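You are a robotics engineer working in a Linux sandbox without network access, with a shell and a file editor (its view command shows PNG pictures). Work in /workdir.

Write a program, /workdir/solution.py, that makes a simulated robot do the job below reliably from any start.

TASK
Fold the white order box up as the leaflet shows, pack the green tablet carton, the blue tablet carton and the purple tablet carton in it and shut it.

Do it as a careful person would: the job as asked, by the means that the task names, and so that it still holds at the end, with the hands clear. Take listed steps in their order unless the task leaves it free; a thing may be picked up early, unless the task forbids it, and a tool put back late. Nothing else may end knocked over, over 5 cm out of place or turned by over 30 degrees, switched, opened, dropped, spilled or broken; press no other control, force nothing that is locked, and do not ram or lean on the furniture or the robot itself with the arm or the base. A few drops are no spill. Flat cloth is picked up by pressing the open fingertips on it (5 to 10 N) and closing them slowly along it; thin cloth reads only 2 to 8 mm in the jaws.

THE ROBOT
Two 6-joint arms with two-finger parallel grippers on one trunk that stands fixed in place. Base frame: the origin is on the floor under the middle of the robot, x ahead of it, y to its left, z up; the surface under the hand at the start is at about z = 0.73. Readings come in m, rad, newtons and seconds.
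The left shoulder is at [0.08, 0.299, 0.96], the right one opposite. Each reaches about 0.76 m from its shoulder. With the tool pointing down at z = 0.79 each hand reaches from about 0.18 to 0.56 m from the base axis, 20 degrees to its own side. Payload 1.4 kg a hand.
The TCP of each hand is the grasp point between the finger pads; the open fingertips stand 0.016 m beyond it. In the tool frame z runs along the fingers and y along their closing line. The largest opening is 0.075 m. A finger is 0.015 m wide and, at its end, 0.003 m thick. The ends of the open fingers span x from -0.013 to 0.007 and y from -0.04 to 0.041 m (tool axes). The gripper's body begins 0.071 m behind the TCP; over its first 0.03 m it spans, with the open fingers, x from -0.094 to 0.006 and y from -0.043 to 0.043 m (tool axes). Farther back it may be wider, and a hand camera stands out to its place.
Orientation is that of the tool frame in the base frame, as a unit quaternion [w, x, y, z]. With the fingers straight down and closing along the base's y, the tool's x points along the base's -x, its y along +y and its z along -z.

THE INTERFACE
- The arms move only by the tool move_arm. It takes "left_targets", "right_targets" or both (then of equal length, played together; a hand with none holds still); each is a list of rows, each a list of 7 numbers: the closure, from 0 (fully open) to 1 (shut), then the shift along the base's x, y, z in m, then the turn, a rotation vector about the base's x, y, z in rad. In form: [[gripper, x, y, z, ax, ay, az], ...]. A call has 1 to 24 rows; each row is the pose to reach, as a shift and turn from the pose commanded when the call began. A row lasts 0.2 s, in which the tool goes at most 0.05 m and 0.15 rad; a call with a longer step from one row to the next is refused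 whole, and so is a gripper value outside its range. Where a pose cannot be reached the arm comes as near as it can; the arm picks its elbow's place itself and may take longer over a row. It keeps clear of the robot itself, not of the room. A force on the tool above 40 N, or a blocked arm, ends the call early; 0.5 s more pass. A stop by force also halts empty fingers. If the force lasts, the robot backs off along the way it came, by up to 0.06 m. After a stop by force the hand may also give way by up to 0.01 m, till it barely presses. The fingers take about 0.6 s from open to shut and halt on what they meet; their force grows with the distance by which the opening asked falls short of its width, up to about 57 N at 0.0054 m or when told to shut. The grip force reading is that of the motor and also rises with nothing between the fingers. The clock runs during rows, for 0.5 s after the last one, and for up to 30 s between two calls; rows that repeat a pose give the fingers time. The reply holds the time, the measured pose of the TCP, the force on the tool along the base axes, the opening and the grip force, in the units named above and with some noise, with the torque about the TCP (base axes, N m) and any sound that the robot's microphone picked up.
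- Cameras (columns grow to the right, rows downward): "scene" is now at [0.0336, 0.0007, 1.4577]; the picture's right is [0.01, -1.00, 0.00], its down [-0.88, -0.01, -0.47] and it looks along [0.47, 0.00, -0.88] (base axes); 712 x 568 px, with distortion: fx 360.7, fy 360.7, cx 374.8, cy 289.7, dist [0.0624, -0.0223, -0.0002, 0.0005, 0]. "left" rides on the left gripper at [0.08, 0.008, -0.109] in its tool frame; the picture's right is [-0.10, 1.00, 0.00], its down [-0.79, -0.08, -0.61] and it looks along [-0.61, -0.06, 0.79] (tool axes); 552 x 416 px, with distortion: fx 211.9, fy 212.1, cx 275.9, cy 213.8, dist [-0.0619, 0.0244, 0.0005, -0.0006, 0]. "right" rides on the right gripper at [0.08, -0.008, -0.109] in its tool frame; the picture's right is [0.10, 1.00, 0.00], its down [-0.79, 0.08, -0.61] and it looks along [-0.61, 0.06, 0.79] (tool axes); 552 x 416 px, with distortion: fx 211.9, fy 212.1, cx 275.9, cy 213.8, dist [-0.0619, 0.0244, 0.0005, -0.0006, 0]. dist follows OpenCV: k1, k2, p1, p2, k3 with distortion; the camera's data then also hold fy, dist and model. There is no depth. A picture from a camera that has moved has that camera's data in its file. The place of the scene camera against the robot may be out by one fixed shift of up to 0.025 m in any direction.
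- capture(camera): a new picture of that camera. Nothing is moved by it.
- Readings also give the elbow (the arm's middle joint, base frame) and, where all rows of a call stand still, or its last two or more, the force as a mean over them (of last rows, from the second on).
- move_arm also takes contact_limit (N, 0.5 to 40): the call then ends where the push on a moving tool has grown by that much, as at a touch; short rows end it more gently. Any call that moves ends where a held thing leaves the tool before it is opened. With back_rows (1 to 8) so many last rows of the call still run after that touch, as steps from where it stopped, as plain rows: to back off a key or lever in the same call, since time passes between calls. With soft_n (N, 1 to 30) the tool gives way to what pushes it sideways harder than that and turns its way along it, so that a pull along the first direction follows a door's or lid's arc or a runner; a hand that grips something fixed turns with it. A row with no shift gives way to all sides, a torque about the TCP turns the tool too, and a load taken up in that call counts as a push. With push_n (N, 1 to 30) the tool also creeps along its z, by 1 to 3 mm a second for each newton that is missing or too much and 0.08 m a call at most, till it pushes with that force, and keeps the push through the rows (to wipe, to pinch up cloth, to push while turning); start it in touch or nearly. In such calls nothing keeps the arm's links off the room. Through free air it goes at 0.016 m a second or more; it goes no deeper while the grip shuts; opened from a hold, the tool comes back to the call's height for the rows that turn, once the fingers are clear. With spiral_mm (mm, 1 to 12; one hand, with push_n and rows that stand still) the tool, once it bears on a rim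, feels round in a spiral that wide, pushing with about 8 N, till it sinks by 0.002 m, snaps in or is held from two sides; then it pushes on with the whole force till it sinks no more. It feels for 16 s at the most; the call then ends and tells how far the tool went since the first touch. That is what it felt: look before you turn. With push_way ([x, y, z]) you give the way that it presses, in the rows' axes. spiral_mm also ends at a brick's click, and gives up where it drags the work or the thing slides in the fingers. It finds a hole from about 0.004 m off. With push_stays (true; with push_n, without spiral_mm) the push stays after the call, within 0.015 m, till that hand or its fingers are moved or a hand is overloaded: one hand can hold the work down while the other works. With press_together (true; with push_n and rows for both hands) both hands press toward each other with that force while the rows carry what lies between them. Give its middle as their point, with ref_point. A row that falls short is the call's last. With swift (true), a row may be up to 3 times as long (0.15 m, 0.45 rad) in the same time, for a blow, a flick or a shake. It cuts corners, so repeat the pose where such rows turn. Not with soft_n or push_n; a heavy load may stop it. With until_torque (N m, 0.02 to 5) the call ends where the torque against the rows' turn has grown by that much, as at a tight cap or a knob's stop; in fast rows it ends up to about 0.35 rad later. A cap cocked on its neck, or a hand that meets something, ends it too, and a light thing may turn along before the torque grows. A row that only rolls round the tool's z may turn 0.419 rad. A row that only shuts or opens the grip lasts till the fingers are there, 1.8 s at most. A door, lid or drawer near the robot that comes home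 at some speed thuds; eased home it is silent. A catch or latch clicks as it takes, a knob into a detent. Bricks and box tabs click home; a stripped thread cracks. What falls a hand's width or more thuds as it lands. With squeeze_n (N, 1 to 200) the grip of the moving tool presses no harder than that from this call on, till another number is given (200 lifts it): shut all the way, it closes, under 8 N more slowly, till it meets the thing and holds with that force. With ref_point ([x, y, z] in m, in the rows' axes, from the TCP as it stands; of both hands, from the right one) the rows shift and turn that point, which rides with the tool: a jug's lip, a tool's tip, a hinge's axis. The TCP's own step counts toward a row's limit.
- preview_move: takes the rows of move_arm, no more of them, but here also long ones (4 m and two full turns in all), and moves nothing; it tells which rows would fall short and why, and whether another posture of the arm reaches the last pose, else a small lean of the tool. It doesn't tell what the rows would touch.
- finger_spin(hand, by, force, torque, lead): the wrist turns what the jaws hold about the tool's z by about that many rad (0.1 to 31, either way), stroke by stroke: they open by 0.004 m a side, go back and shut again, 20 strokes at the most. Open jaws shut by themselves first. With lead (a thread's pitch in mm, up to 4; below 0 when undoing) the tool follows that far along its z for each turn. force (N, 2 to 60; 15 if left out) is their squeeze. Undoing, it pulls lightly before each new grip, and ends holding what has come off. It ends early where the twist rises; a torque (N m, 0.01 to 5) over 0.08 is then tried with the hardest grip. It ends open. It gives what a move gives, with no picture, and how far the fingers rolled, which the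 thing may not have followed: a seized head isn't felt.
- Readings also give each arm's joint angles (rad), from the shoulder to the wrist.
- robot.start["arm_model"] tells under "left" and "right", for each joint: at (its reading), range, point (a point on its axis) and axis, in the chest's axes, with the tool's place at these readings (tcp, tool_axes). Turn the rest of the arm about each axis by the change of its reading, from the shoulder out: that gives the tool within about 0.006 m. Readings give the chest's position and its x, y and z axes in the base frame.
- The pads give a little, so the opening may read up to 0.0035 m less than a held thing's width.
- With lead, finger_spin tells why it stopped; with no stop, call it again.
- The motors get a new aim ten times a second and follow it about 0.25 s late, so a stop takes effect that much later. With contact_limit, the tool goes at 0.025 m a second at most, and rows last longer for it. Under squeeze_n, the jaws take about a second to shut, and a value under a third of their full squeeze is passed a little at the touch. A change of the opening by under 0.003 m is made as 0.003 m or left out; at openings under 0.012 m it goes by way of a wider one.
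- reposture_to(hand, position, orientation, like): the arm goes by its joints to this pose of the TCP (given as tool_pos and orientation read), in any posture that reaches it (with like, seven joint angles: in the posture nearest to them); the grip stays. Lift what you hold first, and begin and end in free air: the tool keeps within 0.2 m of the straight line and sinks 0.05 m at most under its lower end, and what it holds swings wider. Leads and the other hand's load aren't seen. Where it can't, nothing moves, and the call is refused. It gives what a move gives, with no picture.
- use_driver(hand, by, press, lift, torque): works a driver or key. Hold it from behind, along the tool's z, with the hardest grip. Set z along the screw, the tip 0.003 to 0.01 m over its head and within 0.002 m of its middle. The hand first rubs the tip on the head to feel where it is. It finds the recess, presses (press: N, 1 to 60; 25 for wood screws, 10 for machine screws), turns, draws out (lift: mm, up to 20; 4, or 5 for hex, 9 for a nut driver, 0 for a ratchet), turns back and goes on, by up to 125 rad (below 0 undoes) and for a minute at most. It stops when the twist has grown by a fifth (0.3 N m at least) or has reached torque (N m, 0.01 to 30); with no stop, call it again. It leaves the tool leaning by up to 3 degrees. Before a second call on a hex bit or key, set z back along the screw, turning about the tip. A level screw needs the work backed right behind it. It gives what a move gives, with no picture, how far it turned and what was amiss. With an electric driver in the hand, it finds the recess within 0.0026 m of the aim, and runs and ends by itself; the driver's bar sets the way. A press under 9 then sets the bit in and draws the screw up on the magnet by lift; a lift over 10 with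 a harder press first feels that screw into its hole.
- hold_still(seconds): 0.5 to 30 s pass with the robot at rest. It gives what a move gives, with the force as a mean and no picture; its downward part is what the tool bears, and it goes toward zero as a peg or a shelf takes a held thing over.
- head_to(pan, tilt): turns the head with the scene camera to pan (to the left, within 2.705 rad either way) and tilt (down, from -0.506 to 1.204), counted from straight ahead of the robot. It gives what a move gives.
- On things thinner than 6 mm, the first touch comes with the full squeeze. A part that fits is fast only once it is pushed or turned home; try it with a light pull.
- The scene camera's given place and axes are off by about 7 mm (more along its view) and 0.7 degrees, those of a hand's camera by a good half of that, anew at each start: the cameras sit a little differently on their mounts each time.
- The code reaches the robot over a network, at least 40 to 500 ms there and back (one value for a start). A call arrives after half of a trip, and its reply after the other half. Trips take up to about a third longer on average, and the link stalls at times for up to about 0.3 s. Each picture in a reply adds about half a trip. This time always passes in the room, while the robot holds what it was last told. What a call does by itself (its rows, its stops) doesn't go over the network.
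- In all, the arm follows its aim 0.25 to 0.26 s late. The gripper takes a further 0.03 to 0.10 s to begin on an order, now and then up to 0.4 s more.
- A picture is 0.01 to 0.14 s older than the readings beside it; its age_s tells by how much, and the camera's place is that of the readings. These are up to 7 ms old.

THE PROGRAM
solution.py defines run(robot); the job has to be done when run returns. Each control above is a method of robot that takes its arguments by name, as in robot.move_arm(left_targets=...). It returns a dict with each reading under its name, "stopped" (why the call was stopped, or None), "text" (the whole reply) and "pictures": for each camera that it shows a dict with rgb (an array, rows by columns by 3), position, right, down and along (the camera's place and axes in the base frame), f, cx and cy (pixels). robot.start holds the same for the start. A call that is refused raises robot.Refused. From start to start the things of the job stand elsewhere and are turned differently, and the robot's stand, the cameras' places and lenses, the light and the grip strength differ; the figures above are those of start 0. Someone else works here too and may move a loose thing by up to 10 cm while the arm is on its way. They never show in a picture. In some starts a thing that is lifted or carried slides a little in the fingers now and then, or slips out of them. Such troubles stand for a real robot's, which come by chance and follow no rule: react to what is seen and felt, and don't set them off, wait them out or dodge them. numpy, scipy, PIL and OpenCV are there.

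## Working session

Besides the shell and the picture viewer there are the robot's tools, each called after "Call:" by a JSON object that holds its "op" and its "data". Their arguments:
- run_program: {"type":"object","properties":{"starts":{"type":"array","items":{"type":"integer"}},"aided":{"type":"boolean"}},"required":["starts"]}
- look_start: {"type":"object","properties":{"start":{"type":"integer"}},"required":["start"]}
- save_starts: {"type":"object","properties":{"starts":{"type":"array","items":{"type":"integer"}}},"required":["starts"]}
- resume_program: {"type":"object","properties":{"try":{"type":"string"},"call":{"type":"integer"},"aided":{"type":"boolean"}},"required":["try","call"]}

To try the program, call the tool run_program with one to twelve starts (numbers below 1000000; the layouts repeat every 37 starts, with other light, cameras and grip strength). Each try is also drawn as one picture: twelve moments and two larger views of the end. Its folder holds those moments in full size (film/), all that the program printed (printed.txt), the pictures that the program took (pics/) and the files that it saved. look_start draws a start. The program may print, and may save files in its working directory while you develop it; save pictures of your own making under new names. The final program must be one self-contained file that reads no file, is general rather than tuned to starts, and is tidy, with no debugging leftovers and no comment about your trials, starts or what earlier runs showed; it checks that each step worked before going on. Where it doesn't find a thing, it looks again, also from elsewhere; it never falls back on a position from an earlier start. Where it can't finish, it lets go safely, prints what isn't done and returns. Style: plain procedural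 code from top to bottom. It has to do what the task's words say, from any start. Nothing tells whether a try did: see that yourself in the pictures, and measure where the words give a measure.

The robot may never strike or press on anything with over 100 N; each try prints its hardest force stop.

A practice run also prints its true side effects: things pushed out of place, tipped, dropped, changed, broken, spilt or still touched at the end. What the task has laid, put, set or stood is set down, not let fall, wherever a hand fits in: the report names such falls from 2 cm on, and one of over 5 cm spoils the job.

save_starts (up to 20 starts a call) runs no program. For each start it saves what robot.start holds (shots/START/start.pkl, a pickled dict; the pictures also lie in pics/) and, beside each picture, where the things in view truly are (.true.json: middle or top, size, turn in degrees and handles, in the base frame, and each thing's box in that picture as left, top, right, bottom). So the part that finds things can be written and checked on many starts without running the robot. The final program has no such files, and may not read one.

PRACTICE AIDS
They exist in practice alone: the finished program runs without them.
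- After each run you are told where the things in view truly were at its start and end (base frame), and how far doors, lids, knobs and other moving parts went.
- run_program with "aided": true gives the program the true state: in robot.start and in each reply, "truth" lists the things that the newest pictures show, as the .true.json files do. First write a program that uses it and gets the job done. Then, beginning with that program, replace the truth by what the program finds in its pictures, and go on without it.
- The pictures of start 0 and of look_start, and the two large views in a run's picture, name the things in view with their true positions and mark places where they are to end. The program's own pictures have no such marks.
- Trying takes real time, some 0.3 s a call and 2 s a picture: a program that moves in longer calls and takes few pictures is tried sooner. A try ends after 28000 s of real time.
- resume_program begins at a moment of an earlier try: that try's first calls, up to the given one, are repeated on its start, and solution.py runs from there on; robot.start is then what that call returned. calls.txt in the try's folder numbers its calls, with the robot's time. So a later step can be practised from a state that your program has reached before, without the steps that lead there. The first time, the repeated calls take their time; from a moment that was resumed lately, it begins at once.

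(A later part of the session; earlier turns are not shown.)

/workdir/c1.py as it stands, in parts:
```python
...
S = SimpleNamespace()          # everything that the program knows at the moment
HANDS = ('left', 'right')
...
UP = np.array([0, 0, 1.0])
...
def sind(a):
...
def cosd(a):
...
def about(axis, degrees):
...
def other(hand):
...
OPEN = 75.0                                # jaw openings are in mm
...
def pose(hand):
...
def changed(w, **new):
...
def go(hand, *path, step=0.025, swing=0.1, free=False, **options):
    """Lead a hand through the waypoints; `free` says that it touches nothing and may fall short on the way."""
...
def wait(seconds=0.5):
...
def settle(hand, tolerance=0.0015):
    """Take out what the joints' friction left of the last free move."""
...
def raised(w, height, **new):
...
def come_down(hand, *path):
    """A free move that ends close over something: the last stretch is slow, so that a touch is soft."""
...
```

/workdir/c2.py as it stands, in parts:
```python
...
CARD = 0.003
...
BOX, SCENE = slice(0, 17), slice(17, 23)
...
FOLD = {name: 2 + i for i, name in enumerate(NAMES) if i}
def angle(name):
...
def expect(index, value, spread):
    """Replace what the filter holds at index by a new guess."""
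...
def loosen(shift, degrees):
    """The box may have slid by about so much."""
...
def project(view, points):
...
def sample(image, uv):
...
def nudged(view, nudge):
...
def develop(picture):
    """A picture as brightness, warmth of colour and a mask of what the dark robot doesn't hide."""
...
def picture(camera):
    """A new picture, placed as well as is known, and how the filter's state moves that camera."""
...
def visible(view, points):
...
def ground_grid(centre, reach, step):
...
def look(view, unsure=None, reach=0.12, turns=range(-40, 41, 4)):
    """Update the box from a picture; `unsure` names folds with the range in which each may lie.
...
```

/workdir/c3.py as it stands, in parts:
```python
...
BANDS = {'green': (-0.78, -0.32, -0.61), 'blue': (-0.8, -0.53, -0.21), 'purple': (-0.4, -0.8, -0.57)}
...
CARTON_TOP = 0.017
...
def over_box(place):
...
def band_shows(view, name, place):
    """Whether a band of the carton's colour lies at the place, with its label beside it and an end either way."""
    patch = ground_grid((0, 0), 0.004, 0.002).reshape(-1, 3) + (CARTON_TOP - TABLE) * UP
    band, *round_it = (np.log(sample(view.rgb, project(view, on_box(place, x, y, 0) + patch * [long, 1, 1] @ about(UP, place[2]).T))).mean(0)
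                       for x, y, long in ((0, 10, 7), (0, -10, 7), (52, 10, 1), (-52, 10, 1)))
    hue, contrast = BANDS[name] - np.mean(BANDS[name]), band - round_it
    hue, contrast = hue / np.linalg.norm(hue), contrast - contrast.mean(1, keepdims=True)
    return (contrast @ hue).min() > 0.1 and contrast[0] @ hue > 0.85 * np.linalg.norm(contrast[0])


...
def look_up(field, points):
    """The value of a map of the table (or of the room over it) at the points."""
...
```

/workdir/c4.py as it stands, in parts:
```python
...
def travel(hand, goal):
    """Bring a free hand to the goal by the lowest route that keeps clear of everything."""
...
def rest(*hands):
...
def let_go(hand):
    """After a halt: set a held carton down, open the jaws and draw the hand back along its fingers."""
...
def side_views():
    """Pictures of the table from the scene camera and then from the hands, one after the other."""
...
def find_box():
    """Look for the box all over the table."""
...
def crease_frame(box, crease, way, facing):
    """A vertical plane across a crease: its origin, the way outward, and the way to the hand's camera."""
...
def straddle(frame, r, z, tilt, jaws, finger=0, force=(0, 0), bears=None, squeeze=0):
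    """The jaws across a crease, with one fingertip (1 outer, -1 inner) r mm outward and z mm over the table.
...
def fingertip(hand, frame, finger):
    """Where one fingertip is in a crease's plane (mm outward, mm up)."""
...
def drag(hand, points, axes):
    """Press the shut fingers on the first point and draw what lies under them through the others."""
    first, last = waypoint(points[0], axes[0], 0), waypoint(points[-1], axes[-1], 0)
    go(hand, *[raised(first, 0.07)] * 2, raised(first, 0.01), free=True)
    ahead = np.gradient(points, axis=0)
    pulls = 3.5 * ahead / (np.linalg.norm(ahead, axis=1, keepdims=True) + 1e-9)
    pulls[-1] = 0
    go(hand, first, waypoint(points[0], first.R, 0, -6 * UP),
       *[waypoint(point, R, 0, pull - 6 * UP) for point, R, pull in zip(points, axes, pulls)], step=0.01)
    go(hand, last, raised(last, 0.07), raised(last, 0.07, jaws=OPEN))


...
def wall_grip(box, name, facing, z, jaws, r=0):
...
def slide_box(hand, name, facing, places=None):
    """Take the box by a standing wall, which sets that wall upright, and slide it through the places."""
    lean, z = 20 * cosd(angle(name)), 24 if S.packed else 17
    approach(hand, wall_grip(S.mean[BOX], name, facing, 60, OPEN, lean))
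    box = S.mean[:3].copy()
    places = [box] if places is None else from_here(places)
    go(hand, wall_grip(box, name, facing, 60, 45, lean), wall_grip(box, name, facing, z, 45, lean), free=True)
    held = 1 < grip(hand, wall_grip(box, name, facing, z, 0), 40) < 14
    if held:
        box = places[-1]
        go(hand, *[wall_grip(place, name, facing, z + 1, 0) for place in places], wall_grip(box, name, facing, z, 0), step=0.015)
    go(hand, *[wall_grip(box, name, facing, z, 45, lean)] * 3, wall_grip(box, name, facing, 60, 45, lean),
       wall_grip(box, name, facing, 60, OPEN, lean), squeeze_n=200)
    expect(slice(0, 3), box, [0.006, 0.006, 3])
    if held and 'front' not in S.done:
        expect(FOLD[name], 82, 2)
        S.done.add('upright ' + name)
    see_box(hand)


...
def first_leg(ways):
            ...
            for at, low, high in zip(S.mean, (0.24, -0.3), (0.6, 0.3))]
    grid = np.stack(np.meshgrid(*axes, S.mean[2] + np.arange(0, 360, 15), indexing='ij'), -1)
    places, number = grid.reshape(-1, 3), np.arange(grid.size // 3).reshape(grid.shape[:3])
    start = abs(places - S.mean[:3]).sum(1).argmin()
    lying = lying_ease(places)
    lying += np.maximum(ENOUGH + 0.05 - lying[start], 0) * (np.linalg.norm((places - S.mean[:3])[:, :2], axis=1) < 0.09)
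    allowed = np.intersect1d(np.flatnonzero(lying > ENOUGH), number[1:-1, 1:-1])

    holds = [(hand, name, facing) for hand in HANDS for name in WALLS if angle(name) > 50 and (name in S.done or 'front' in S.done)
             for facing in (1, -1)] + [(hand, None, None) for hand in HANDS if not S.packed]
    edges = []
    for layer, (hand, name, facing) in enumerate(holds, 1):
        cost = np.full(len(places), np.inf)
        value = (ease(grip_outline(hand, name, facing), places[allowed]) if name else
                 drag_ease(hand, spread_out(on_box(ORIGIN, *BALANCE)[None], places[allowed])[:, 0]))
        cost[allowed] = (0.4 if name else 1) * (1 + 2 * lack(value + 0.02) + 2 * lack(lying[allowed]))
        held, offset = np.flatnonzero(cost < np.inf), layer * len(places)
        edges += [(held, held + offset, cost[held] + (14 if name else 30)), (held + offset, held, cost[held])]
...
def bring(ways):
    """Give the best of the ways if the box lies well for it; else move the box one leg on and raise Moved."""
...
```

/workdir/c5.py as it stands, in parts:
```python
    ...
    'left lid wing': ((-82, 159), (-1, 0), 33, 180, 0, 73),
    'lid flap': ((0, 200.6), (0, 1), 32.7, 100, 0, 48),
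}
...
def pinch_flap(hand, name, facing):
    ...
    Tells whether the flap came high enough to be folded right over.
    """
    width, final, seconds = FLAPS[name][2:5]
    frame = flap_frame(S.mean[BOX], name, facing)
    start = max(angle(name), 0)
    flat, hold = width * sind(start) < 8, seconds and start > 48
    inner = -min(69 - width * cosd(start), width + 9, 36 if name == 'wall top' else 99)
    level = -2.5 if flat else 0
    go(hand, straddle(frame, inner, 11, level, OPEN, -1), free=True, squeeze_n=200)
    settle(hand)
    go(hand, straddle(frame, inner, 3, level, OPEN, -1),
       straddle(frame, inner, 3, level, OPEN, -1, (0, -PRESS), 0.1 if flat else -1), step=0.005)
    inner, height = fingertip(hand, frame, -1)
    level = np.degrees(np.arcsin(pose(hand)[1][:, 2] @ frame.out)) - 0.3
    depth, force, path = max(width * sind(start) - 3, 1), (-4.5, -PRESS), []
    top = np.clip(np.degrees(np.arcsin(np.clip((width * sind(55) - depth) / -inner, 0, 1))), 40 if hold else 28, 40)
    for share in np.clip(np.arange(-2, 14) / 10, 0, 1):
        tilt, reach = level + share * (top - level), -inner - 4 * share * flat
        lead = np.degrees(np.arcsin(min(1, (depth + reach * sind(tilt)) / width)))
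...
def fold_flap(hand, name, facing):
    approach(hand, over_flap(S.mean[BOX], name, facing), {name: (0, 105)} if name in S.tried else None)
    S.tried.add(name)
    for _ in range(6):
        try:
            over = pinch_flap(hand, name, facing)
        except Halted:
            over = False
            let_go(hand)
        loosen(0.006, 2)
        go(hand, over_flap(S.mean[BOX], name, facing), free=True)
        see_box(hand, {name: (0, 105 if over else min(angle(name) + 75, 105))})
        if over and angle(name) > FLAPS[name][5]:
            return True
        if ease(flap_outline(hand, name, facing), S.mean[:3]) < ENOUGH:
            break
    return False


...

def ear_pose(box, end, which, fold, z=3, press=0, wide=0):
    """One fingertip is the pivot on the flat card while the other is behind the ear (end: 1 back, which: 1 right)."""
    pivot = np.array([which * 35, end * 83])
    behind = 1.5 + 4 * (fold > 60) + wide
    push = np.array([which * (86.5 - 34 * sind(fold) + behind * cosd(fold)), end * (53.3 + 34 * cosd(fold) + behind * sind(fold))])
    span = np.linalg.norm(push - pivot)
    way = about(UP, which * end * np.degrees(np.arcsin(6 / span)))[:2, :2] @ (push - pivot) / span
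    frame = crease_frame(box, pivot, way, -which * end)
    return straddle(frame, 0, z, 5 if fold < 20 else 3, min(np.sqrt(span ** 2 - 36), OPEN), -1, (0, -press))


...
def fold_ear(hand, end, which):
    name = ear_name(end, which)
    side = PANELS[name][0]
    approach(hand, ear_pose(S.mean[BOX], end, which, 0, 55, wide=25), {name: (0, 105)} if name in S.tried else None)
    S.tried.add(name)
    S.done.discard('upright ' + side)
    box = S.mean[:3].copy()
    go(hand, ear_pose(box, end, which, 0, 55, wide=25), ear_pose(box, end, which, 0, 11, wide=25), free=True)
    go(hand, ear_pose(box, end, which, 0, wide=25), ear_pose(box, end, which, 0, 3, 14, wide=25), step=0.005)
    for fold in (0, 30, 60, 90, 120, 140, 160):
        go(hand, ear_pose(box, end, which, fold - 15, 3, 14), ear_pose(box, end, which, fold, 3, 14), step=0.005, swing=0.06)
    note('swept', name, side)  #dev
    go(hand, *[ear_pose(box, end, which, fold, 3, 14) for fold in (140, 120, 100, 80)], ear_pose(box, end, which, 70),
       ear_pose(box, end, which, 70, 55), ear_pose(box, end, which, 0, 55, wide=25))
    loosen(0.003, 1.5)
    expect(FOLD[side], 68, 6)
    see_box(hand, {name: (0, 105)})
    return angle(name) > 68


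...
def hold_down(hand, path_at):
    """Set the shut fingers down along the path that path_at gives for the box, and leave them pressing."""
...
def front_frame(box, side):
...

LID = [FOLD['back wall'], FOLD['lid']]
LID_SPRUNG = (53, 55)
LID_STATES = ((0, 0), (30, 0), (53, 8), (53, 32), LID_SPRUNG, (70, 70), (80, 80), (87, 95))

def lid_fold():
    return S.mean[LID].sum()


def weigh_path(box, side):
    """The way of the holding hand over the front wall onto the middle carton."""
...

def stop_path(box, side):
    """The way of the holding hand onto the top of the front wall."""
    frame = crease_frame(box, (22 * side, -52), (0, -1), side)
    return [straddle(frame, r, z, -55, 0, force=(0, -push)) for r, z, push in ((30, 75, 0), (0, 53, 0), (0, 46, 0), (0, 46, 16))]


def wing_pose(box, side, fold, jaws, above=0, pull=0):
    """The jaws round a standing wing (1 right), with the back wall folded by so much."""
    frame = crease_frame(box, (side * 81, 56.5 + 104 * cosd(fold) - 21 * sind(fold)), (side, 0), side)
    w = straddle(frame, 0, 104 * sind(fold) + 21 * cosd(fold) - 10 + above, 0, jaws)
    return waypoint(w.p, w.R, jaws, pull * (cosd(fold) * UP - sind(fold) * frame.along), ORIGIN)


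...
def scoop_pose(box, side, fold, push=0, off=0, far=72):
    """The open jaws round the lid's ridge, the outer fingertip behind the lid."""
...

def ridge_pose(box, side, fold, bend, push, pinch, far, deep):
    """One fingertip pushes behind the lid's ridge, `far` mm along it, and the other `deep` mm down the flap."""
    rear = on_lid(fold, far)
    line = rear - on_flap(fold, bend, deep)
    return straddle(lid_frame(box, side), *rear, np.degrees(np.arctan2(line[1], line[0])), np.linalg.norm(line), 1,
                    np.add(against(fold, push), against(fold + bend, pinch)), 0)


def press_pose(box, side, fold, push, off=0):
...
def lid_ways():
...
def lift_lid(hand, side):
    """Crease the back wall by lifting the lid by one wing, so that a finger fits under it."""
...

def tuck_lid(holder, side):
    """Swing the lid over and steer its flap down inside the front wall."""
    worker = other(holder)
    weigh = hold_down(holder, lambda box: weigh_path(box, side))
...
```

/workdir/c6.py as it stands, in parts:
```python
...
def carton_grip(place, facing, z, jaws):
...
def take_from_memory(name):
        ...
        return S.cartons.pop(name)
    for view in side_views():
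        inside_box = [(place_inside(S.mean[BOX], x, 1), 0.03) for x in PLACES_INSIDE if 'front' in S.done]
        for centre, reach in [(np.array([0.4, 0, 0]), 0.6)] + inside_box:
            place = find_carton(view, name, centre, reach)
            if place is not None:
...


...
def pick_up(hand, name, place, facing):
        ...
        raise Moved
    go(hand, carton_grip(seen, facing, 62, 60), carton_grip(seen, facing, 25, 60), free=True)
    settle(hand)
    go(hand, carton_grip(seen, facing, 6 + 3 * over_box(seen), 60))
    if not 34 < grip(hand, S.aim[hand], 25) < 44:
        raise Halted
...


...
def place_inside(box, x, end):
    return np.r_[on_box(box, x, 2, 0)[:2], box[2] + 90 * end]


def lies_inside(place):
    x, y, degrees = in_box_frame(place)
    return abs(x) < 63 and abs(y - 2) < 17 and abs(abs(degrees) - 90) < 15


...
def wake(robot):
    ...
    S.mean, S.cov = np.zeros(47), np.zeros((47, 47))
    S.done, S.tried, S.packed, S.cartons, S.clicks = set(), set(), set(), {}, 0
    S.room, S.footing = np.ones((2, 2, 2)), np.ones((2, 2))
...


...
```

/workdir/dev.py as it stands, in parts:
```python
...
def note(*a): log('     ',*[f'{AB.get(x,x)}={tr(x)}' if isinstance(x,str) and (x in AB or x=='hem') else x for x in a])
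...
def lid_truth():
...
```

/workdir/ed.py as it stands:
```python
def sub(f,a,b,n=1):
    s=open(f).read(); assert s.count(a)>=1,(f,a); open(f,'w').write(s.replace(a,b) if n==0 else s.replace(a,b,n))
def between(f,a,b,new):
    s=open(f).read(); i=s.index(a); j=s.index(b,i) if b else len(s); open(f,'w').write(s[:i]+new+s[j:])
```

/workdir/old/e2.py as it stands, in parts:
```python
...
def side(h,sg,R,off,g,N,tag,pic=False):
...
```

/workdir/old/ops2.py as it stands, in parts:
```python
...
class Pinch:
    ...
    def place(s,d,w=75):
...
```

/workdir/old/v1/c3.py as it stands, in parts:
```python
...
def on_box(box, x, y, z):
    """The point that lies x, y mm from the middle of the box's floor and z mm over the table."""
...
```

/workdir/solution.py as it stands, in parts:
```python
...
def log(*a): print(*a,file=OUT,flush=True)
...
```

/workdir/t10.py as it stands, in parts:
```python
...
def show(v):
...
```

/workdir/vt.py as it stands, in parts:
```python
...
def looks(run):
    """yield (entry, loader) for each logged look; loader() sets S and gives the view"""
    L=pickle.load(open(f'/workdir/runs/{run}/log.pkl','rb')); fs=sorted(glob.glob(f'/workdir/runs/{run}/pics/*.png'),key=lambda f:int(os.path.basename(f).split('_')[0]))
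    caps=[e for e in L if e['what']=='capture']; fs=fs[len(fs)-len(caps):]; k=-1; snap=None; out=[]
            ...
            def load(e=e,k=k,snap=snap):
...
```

```bash
cd /workdir && python3 - <<'E'
from ed import *
# find_box
sub('c4.py','''    for view in side_views():
        expect(slice(0, 3), [0.4, 0, S.mean[2]], [0.3, 0.3, 180])
        view = look(view, reach=0.25, turns=range(-180, 180, 4))
''','''    for view in side_views():
        expect(slice(0, 3), S.mean[:3], [0.3, 0.3, 180])
        view = look(view, reach=0.32, turns=range(-180, 180, 4))
''')
sub('c4.py','''    go(hand, wall_grip(box, name, facing, 60, 45, lean), wall_grip(box, name, facing, z, 45, lean), free=True)
''','''    come_down(hand, wall_grip(box, name, facing, 60, 45, lean), wall_grip(box, name, facing, z, 45, lean))
''')
sub('c4.py','''    go(hand, *[raised(first, 0.07)] * 2, raised(first, 0.01), free=True)
''','''    come_down(hand, *[raised(first, 0.07)] * 2, raised(first, 0.008))
''')
# flaps
sub('c5.py','''    go(hand, straddle(frame, inner, 11, level, OPEN, -1), free=True, squeeze_n=200)
    settle(hand)
''','''    come_down(hand, straddle(frame, inner, 11, level, OPEN, -1))
    settle(hand)
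''')
sub('c5.py','''            over = False
            let_go(hand)
''','''            over = False
            let_go(hand)
            loosen(0.012, 5)
''')
# ears
sub('c5.py','''def ear_pose(box, end, which, fold, z=3, press=0, wide=0):
    """One fingertip is the pivot on the flat card while the other is behind the ear (end: 1 back, which: 1 right)."""
''','''def ear_pose(box, end, which, fold, z=3, press=0, wide=0, shift=0):
    """One fingertip is the pivot on the flat card while the other is behind the ear (end: 1 back, which: 1 right)."""
''')
sub('c5.py','return straddle(frame, 0, z, 5 if fold < 20 else 3,','return straddle(frame, shift, z, 5 if fold < 20 else 3,')
sub('c5.py','''    go(hand, ear_pose(box, end, which, 0, 55, wide=25), ear_pose(box, end, which, 0, 11, wide=25), free=True)
''','''    shift = np.clip(38 * cosd(angle(side)) - 34 * sind(angle(name) - 10) - 3, 0, 25)
    come_down(hand, ear_pose(box, end, which, 0, 55, wide=25), *[ear_pose(box, end, which, 0, z, wide=25, shift=shift) for z in (55, 14)])
    go(hand, ear_pose(box, end, which, 0, 11, wide=25), step=0.007, free=True)
    settle(hand, 0.003)
''')
E
grep -n "squeeze_n" c4.py c5.py c6.py | cut -c1-140; sed -n '/^def fold_ear/,/^def upright/p' c5.py
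```

```text
c4.py:82:        go(hand, changed(path[0], jaws=S.aim[hand].jaws), *path[1:], goal, step=0.04, swing=0.14, free=True, squeeze_n=200)
c4.py:84:        go(hand, goal, free=True, squeeze_n=200)
c4.py:108:            go(hand, here, here, changed(here, p=here.p + 0.015 * UP - 0.035 * here.R[:, 2]), squeeze_n=200)
c4.py:185:    go(hand, changed(w, jaws=0), squeeze_n=force)
c4.py:254:       wall_grip(box, name, facing, 60, OPEN, lean), squeeze_n=200)
c5.py:61:    go(hand, *path, swing=0.14, squeeze_n=16)
c5.py:69:                       for w in np.linspace(opening(hand), jaws, 2 + int(abs(opening(hand) - jaws) / 4))[1:]], squeeze_n=squeeze)
c5.py:81:       straddle(frame, inner, height, 10, OPEN, -1, (0, -PRESS)), squeeze_n=200)
c5.py:233:    go(hand, raise_pose(box, side, fold, 0), *[raise_pose(box, side, fold, 45)] * 3, raise_pose(box, side, fold, OPEN, 70), squeez
c5.py:240:    go(hand, *tuck_path(box, side, LOWER), step=0.005, squeeze_n=200)
c5.py:248:                go(hand, *[push] * 4, squeeze_n=force)
c5.py:262:        go(hand, *tuck_path(box, side, PINCH, 8), step=0.005, squeeze_n=35)
c5.py:268:    go(hand, last, last, raised(last, 0.05), raised(last, 0.05, jaws=OPEN), squeeze_n=200)
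c5.py:385:    go(hand, *[wing_pose(box, side, fold, 30)] * 3, wing_pose(box, side, fold, 30, 50), wing_pose(box, side, fold, OPEN, 50), sque
c6.py:126:    go(hand, *[carton_grip(place, facing, z + 4, 46)] * 3, carton_grip(place, facing, 62, 46), carton_grip(place, facing, 62, OPEN
def fold_ear(hand, end, which):
    name = ear_name(end, which)
    side = PANELS[name][0]
    approach(hand, ear_pose(S.mean[BOX], end, which, 0, 55, wide=25), {name: (0, 105)} if name in S.tried else None)
    S.tried.add(name)
    S.done.discard('upright ' + side)
    box = S.mean[:3].copy()
    shift = np.clip(38 * cosd(angle(side)) - 34 * sind(angle(name) - 10) - 3, 0, 25)
    come_down(hand, ear_pose(box, end, which, 0, 55, wide=25), *[ear_pose(box, end, which, 0, z, wide=25, shift=shift) for z in (55, 14)])
    go(hand, ear_pose(box, end, which, 0, 11, wide=25), step=0.007, free=True)
    settle(hand, 0.003)
    go(hand, ear_pose(box, end, which, 0, wide=25), ear_pose(box, end, which, 0, 3, 14, wide=25), step=0.005)
    for fold in (0, 30, 60, 90, 120, 140, 160):
        go(hand, ear_pose(box, end, which, fold - 15, 3, 14), ear_pose(box, end, which, fold, 3, 14), step=0.005, swing=0.06)
    note('swept', name, side)  #dev
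    go(hand, *[ear_pose(box, end, which, fold, 3, 14) for fold in (140, 120, 100, 80)], ear_pose(box, end, which, 70),
       ear_pose(box, end, which, 70, 55), ear_pose(box, end, which, 0, 55, wide=25))
    loosen(0.003, 1.5)
    expect(FOLD[side], 68, 6)
    see_box(hand, {name: (0, 105)})
    return angle(name) > 68


def upright_ways():
```

```bash
cd /workdir && python3 - <<'E'
from ed import *
between('c5.py',"LID_SPRUNG = ","\n\n\ndef lid_fold",'''# the lid's fold and the flap's bend, the push and the pinch, and where the two fingertips are on lid and flap
TUCK = ((148, 75, 3, 4, 50, 21), (150, 92, 4, 6, 50, 21), (156, 104, 5, 7, 50, 21), (162, 104, 6, 7, 50, 19), (169, 102, 6, 7, 50, 16))''')
between('c5.py','def stop_path','def wing_pose','''def stop_path(box, side, further=0):
    """The way of the holding hand onto the top of the front wall."""
    frame = crease_frame(box, (22 * side, further - 50), (0, -1), side)
    return [straddle(frame, r, z, -55, 0, force=(0, -push)) for r, z, push in ((30, 75, 0), (1, 60, 0), (0, 46, 0), (0, 46, 16))]


''')
between('c5.py','def tuck_lid',None,'''def hold_front_wall(hand, box, side):
    """Set the holding fingertips on the front wall; where they slip off it, try a little more to the other side."""
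    further = 0
    for _ in range(3):
        path = stop_path(box, side, further)
        go(hand, path[1], free=True)
        settle(hand)
        go(hand, *path[2:], step=0.005)
        outside, height = fingertip(hand, front_frame(box, side), 0) + [4, 0]
        note('stop', round(outside), round(height))  #dev
        if height > 30:
            return path
        further += 5 * np.sign(outside)
        slipped = changed(path[2], p=pose(hand)[0])
        go(hand, slipped, raised(slipped, 0.065 - height / 1000))
    raise Halted


def steer_flap(hand, box, side):
    """Bend the flap in while the lid comes down; tells whether it went down inside the front wall."""
    for more in (0, 10, 18):
        go(hand, ridge_pose(box, side, 135, 56, 2, 1.5, 70, 16), ridge_pose(box, side, 146 - more / 3, 56, 2, 1, 50, 20))
        note('ready', lid_truth())  #dev
        for fold, bend, push, pinch, far, deep in TUCK:
            go(hand, ridge_pose(box, side, fold - more / 3 * (fold < 160), bend + more, push, pinch + more / 10, far, deep), step=0.008)
        note('steered', round(1000 * np.linalg.norm(pose(hand)[0] - S.aim[hand].p)), lid_truth())  #dev
        if np.linalg.norm(pose(hand)[0] - S.aim[hand].p) < 0.016:
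            return True
    return False


def tuck_lid(holder, side):
    """Swing the lid over, steer its flap into the box and press it home."""
    worker = other(holder)
    weigh = hold_down(holder, lambda box: weigh_path(box, side))
    S.tried.add('lid')
    for _ in range(2):
        if lid_fold() < 22:
            lift_lid(worker, side)
    box, fold = S.mean[:3].copy(), lid_fold()
    if fold < 22:
        raise Halted
    S.sprung = np.maximum(S.sprung, (45, 15))
    travel(worker, scoop_pose(box, side, fold, 0, 12, 130))
    go(worker, scoop_pose(box, side, fold, 0, 10), free=True)
    go(worker, *[scoop_pose(box, side, up, 2 if up < 110 else 3) for up in range(50, 121, 10) if up > fold],
       *[ridge_pose(box, side, up, 56, 2, 2, 70, 14) for up in (122, 123)])
    note('over', lid_truth())  #dev

    # With the ridge between the worker's fingers the box stays put while the holder moves to the front wall.
    go(holder, weigh[2])
    go(holder, raised(weigh[0], -0.007), stop_path(box, side)[0], free=True)
    stop = hold_front_wall(holder, box, side)
    S.sprung = np.maximum(S.sprung, (50, 35))
    if steer_flap(worker, box, side):
        S.sprung = np.maximum(S.sprung, (53, 55))
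        go(worker, ridge_pose(box, side, 171, 90, 9, 0, 50, 8), press_pose(box, side, 174, 10))
        go(holder, stop[2], stop[0])
        go(worker, press_pose(box, side, 180, 14))
        wait(8)
        note('pressed', lid_truth())  #dev
        go(worker, press_pose(box, side, 180, 0), press_pose(box, side, 180, 0, 70))
    else:
        expect(LID, S.sprung, 8)
        go(worker, ridge_pose(box, side, 135, 56, 2, 0, 70, 16), scoop_pose(box, side, 115, 2),
           *[scoop_pose(box, side, lid_fold(), 0, 15, far) for far in (72, 130)])
        go(holder, stop[2], stop[0])


def cartons_show(view):
    """Whether the blue or the purple band shows where the box is."""
    points = ground_grid(S.mean, 0.18, 0.003) + (CARD + CARTON_TOP) * UP
    colour = sample(np.log(view.rgb), project(view, points))
    colour -= colour.mean(-1, keepdims=True)
    colour -= np.median(colour[45:76, 45:76], (0, 1))
    free = visible(view, points) & (look_up(S.room, points) > 0.02) & (look_up(S.footing, points) > 0)
    hues = np.array([BANDS[name] - np.mean(BANDS[name]) for name in ('blue', 'purple')])
    like = np.linalg.norm(colour[..., None, :] - hues, axis=-1) < 0.5 * np.linalg.norm(hues, axis=1)
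    S.quality = ndimage.binary_opening(like.any(-1) & free, np.ones((2, 2))).sum()  #dev
    return ndimage.binary_opening(like.any(-1) & free, np.ones((2, 2))).sum() > 20


def shut_box():
    """Tuck the lid in, take the hands off and tell whether it stays shut: if it springs open, the cartons show."""
    if 'lid' not in S.tried:
        tuck_lid(*bring(lid_ways()).arguments)
    expect(LID, S.sprung, 10)
    loosen(0.01, 3)
    rest(*HANDS)
    view = picture('scene')
    is_open = cartons_show(view)
    note('bands', S.quality)  #dev
    expect(LID + [FOLD['lid flap']], (*S.sprung, 56) if is_open else (87, 95, 83), 10 if is_open else 3)
    view = look(view, {'back wall': (0, 70)} if is_open else None) or find_box()
    if is_open:
        S.tried.discard('lid')
    return not is_open and not cartons_show(view)
''')
sub('c5.py','''def ridge_pose(box''','''def ridge_pose(box''')
sub('c6.py',"S.done, S.tried, S.packed, S.cartons, S.clicks = set(), set(), set(), {}, 0","S.done, S.tried, S.packed, S.cartons, S.clicks, S.sprung = set(), set(), set(), {}, 0, (0, 0)")
sub('c4.py',"""if angle(name) > 50 and (name in S.done or 'front' in S.done)
             for facing in (1, -1)]""","""if angle(name) > 50 and (name in S.done or 'front' in S.done)
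             for facing in (1, -1) if name == 'front wall' or angle('back wall') < 40]""")
sub('c6.py',"[(np.array([0.4, 0, 0]), 0.6)] + inside_box","[(np.array([0.4, 0, 0]), 0.6), (view.at * [1, 1, 0], 0.25)] + inside_box")
sub('c3.py',"np.log(sample(view.rgb, project(view, on_box(place, x, y, 0) + patch * [long, 1, 1] @ about(UP, place[2]).T))).mean(0)","sample(np.log(view.rgb), project(view, on_box(place, x, y, 0) + patch * [long, 1, 1] @ about(UP, place[2]).T)).mean(0)")
sub('c6.py',"on_box(box, x, 2, 0)[:2]","on_box(box, x, 5, 0)[:2]")
sub('c6.py',"return abs(x) < 63 and abs(y - 2) < 17 and abs(abs(degrees) - 90) < 15","return abs(x) < 60 and -6 < y < 20 and abs(abs(degrees) - 90) < 12")
sub('c6.py',"""    go(hand, carton_grip(seen, facing, 62, 60), carton_grip(seen, facing, 25, 60), free=True)
    settle(hand)
    go(hand, carton_grip(seen, facing, 6 + 3 * over_box(seen), 60))
""","""    go(hand, carton_grip(seen, facing, 62, 60), carton_grip(seen, facing, 27, 60), free=True)
    settle(hand)
    go(hand, carton_grip(seen, facing, 6 + 3 * over_box(seen), 60), step=0.008)
""")
E
python3 - <<'E'
from vt import *
import zlib
for run in ('066_start1','066_start3','066_start11','066_start9','066_start15','063_start2'):
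    L=pickle.load(open(f'runs/{run}/log.pkl','rb')); fs=sorted(glob.glob(f'runs/{run}/pics/*.png'),key=lambda f:int(os.path.basename(f).split('_')[0]))
    caps=[e for e in L if e['what']=='capture']; fs=fs[len(fs)-len(caps):]
    d=pickle.loads(zlib.decompress([e for e in L if e['what']=='mark'][-1]['snap'])); d['room']=np.float32(d['room']); vars(S).update(d)
    m=S.mean.copy(); c=S.cov.copy()
    for e,f in list(zip(caps,fs))[-3:]:
        if e['args']['camera']!='scene': continue
        S.mean,S.cov=m.copy(),c.copy()
        v=develop({**e['pic'],'rgb':cv2.imread(f)[:,:,::-1]}); link=np.zeros((23,47)); link[:17,BOX]=np.eye(17); link[17:,SCENE]=np.eye(6); v=changed(nudged(v,S.mean[SCENE]),link=link,camera='scene')
        o=cartons_show(v); b=S.quality; loosen(.01,3)
        expect(LID + [FOLD['lid flap']], (53,55, 56) if o else (87, 95, 83), 10 if o else 3)
        r=look(v,{'back wall': (0, 70)} if o else None)
        print(run,e['call'],o,b,[e['tr'][k] for k in('back wall','lid','lid flap')],'q',round(S.quality,2),S.mean[LID].round(),((S.mean[:2]-e['box']['centre'][:2])*1000).round())
E
```

```text
066_start1 706 True 144 [9, 96, 60] q 0.59 [68. 57.] [ -2. -61.]
066_start1 713 True 193 [32, 56, 21] q 0.57 [68. 57.] [ 11. -75.]
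066_start3 678 False 0 [87, 92, -2] q 0.6 [87. 95.] [2. 1.]
066_start3 685 True 73 [52, 55, 16] q 0.61 [54. 54.] [-2.  2.]
066_start11 676 False 0 [91, 87, 10] q 0.44 [87. 95.] [ 10. -39.]
066_start11 683 True 95 [52, 51, 29] q 0.52 [50. 52.] [0. 5.]
066_start9 637 False 0 [91, 93, 85] q 0.69 [87. 95.] [-3.  7.]
066_start9 644 False 0 [87, 96, 81] q 0.76 [87. 95.] [-5.  1.]
066_start15 676 False 0 [87, 95, 83] q 0.69 [88. 95.] [ 3. -5.]
066_start15 683 False 0 [87, 95, 83] q 0.76 [87. 95.] [-0. -5.]
063_start2 783 False 0 [91, 93, 86] q 0.61 [87. 95.] [ 7. -4.]
063_start2 790 False 0 [87, 96, 82] q 0.72 [87. 94.] [5. 1.]
063_start2 791 False 0 [87, 96, 82] q 0.71 [87. 94.] [5. 2.]
```

```bash
cd /workdir && cat > x2.py <<'E'

_rp=ridge_pose; _tl=tuck_lid; _sp=stop_path
def tuck_lid(holder,side):
    global ridge_pose,stop_path
    kind=-1 if hasattr(S,'sab') else int(S.robot.start['left_tool_pos'][0]*1e4)%6; S.sab=1
    if kind==0: note('SABOTAGE flap'); ridge_pose=lambda box,side,fold,bend,push,pinch,far,deep:_rp(box,side,fold,min(bend,50),push,min(pinch,1),far,deep)
    if kind==3: note('SABOTAGE stop'); stop_path=lambda box,side,further=0:_sp(box,side,further-9)
    try: _tl(holder,side)
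    finally: ridge_pose=_rp; stop_path=_sp
E
python3 - <<'E'
import pickle,glob
for s in range(37):
    f=glob.glob(f'/workdir/shots/{s}/start.pkl')
    if f:
        k=int(pickle.load(open(f[0],'rb'))['left_tool_pos'][0]*1e4)%6
        if k in(0,3): print(s,k,end='; ')
E
X=x2.py python3 mk.py 8 2300 && for s in 39 45; do python3 mock.py 058_start$s -1 2>&1 | tail -5 | cut -c1-200; done; grep -c RANGE log.txt; cat mock.py | head -50
```

```text
1 3; 3 0; 5 3; 7 0; 8 0; 10 3; 17 3; 18 0; 20 3; 22 0; 23 3; 29 0; 30 3; 32 0; 058_start39 ERR 0 warn 10 legs 393 calls 878 s cpu 14
Error cartons_show:1669 < shut_box:1687 < keep_trying:1186 < <lambda>:2014 < run:2023 AttributeError("'types.SimpleNamespace' object has no attribute 'rgb'")
058_start45 ERR 0 warn 9 legs 362 calls 788 s cpu 10
Error cartons_show:1669 < shut_box:1687 < keep_trying:1186 < <lambda>:2014 < run:2023 AttributeError("'types.SimpleNamespace' object has no attribute 'rgb'")
# mock.py RUNDIR [stage] : kinematic dry run of solution.py from that run's mark (vision replaced by guesses); stage -1 = from the start with run 058's picture
import sys,pickle,json,glob,os,time,numpy as np,geo
from types import SimpleNamespace as NS
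from scipy.spatial.transform import Rotation as Rot
d=os.path.abspath(glob.glob('runs/'+sys.argv[1])[0]); stage=int(sys.argv[2]); n=int(d.split('start')[1])%37; st=pickle.load(open(f'shots/{n}/start.pkl','rb')); L=pickle.load(open(d+'/log.pkl','rb'))
tr=[r for r in L if r['what']=='look'][-1 if stage<0 else 0]['truth']
if stage>=0:
    m=[r for r in L if r['what']=='mark' and r['tag']==stage][-1]; st.update([r for r in L if r.get('call')==m['call'] and 'left_tool_pos' in r or r['what'] in('move_arm','hold_still') and r['call']<=m['call']][-1]); st['t']=0; [st.pop(k,0) for k in('what','call','args','tr','box')]
class Robot:
    class Refused(Exception): pass
    start=st; r=dict(st); calls=0; held=dict(left=0,right=0)
    def move_arm(s,**k):
        S=G['S']; s.r=dict(s.r,stopped=None,text='t:'); s.calls+=1
        for h in('left','right'):
            rows=k.get(h+'_targets')
            if not rows: continue
            A=np.vstack([np.zeros(7),rows]); assert len(rows)<=24 and A[:,0].min()>=0 and A[:,0].max()<=1 and np.isfinite(A).all()
            assert np.linalg.norm(np.diff(A[:,1:4],axis=0),axis=1).max()<=.05,'long step'
            assert (Rot.from_rotvec(A[1:,4:])*Rot.from_rotvec(A[:-1,4:]).inv()).magnitude().max()<=.15,'long turn'
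            q=S.last_q[h]; p,R=G['pose_for'](h,q)[:2]
            if G['joint_margin'](q)<0.02: G['log']('MOCK out of range',h,q.round(2),[f.name for f in G['traceback'].extract_stack()][-6:-3])
            if .075*(1-A[-1,0])>s.held[h]: s.held[h]=0
            s.r[h+'_tool_pos']=list(p); s.r[h+'_orientation']=list(np.roll(Rot.from_matrix(R).as_quat(),1)); s.r[h+'_grip_width']=max(s.held[h],.075*(1-A[-1,0])); n=len(rows)
        s.r['t']=round(s.r['t']+n*.2+.7,1); return s.r
    def capture(s,camera): return dict(pictures=st['pictures'])
    def hold_still(s,seconds): s.r=dict(s.r,t=s.r['t']+seconds); return s.r
    def head_to(s,**k): return s.r
def fake(view,unsure=None,reach=.03,turns=None):
    S=G['S']; S.quality=1
    if reach>.2: b=tr['box']; S.mean[:3]=[*b['centre'][:2],b['yaw']]
    for name,(lo,hi) in (unsure or {}).items():
        S.mean[G['FOLD'][name]]=G['FLAPS'][name][5]+14 if name in G['FLAPS'] and hi==105 else 88 if 'ear' in name or lo>40 else 30
    return view
def carton(view,name,place,reach,swing=0):
    G['S'].quality=1; t=tr.get(name+' tablet carton'); return place if reach<.2 else t and np.r_[t['centre'][:2],t['yaw']]
def grip(h,w,f):
    G['S'].clicks+=1; R.held[h]=.0386 if f==25 else .0025; G['go'](h,G['changed'](w,jaws=0)); return R.held[h]*1000
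def survey(view):
    r=[r for r in L if r['what']=='picture'][-1]; v=G['changed'](G['develop'](geo.loadpic(sorted(glob.glob(d+'/pics/*scene.png'))[-1])),**r['view']); real(v)
    S=G['S']; S.room[G['GROUND'][...,1]<-.44]=.1
os.makedirs('/tmp/mock/'+str(n),exist_ok=True); os.chdir('/tmp/mock/'+str(n)); G={}; exec(compile(open('/workdir/solution.py').read(),'solution.py','exec'),G); real=G['survey']
G.update(locate=lambda v:NS(score=G['lid_fold']()),_look=fake,picture=lambda c:NS(at=0,R=0,pivot=0,link=0,camera=c),_fc=carton,grip=grip,survey=survey,UNTIL=99,SIMT=3000,lid_truth=lambda:'',RESUME={0:(m['snap'],0,{},stage)} if stage>=0 else None)
t0=time.time(); R=Robot(); G['run'](R); t=open('log.txt').read()
print(os.path.basename(d),'ERR' if 'Error' in t else 'ok',t.count('MOCK')+t.count('RANGE'),'warn',t.count(' leg '),'legs',R.calls,'calls',round(R.r['t']),'s cpu',round(time.time()-t0))
keys=sys.argv[3].split(',') if len(sys.argv)>3 else ['MOCK','Error','RANGE','tight']
print('|'.join([' '.join(l.split())[:200] for l in t.split('\n') if any(k in l for k in keys)])[:3500])grep: log.txt: No such file or directory
```

```bash
cd /workdir && python3 - <<'E'
from ed import *
sub('mock.py',"G.update(locate=","G.update(cartons_show=lambda v:False,locate=")
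sub('mock.py',"if reach>.2: b=","if reach>.2 and not S.done: b=")
E
for s in 39 45 57 60; do python3 mock.py 058_start$s -1 2>&1 | tail -5 | cut -c1-300; done
```

```text
058_start39 ok 0 warn 10 legs 393 calls 878 s cpu 14

058_start45 ok 0 warn 9 legs 362 calls 788 s cpu 10

058_start57 ok 0 warn 11 legs 409 calls 918 s cpu 13

058_start60 ok 0 warn 9 legs 380 calls 851 s cpu 12
```

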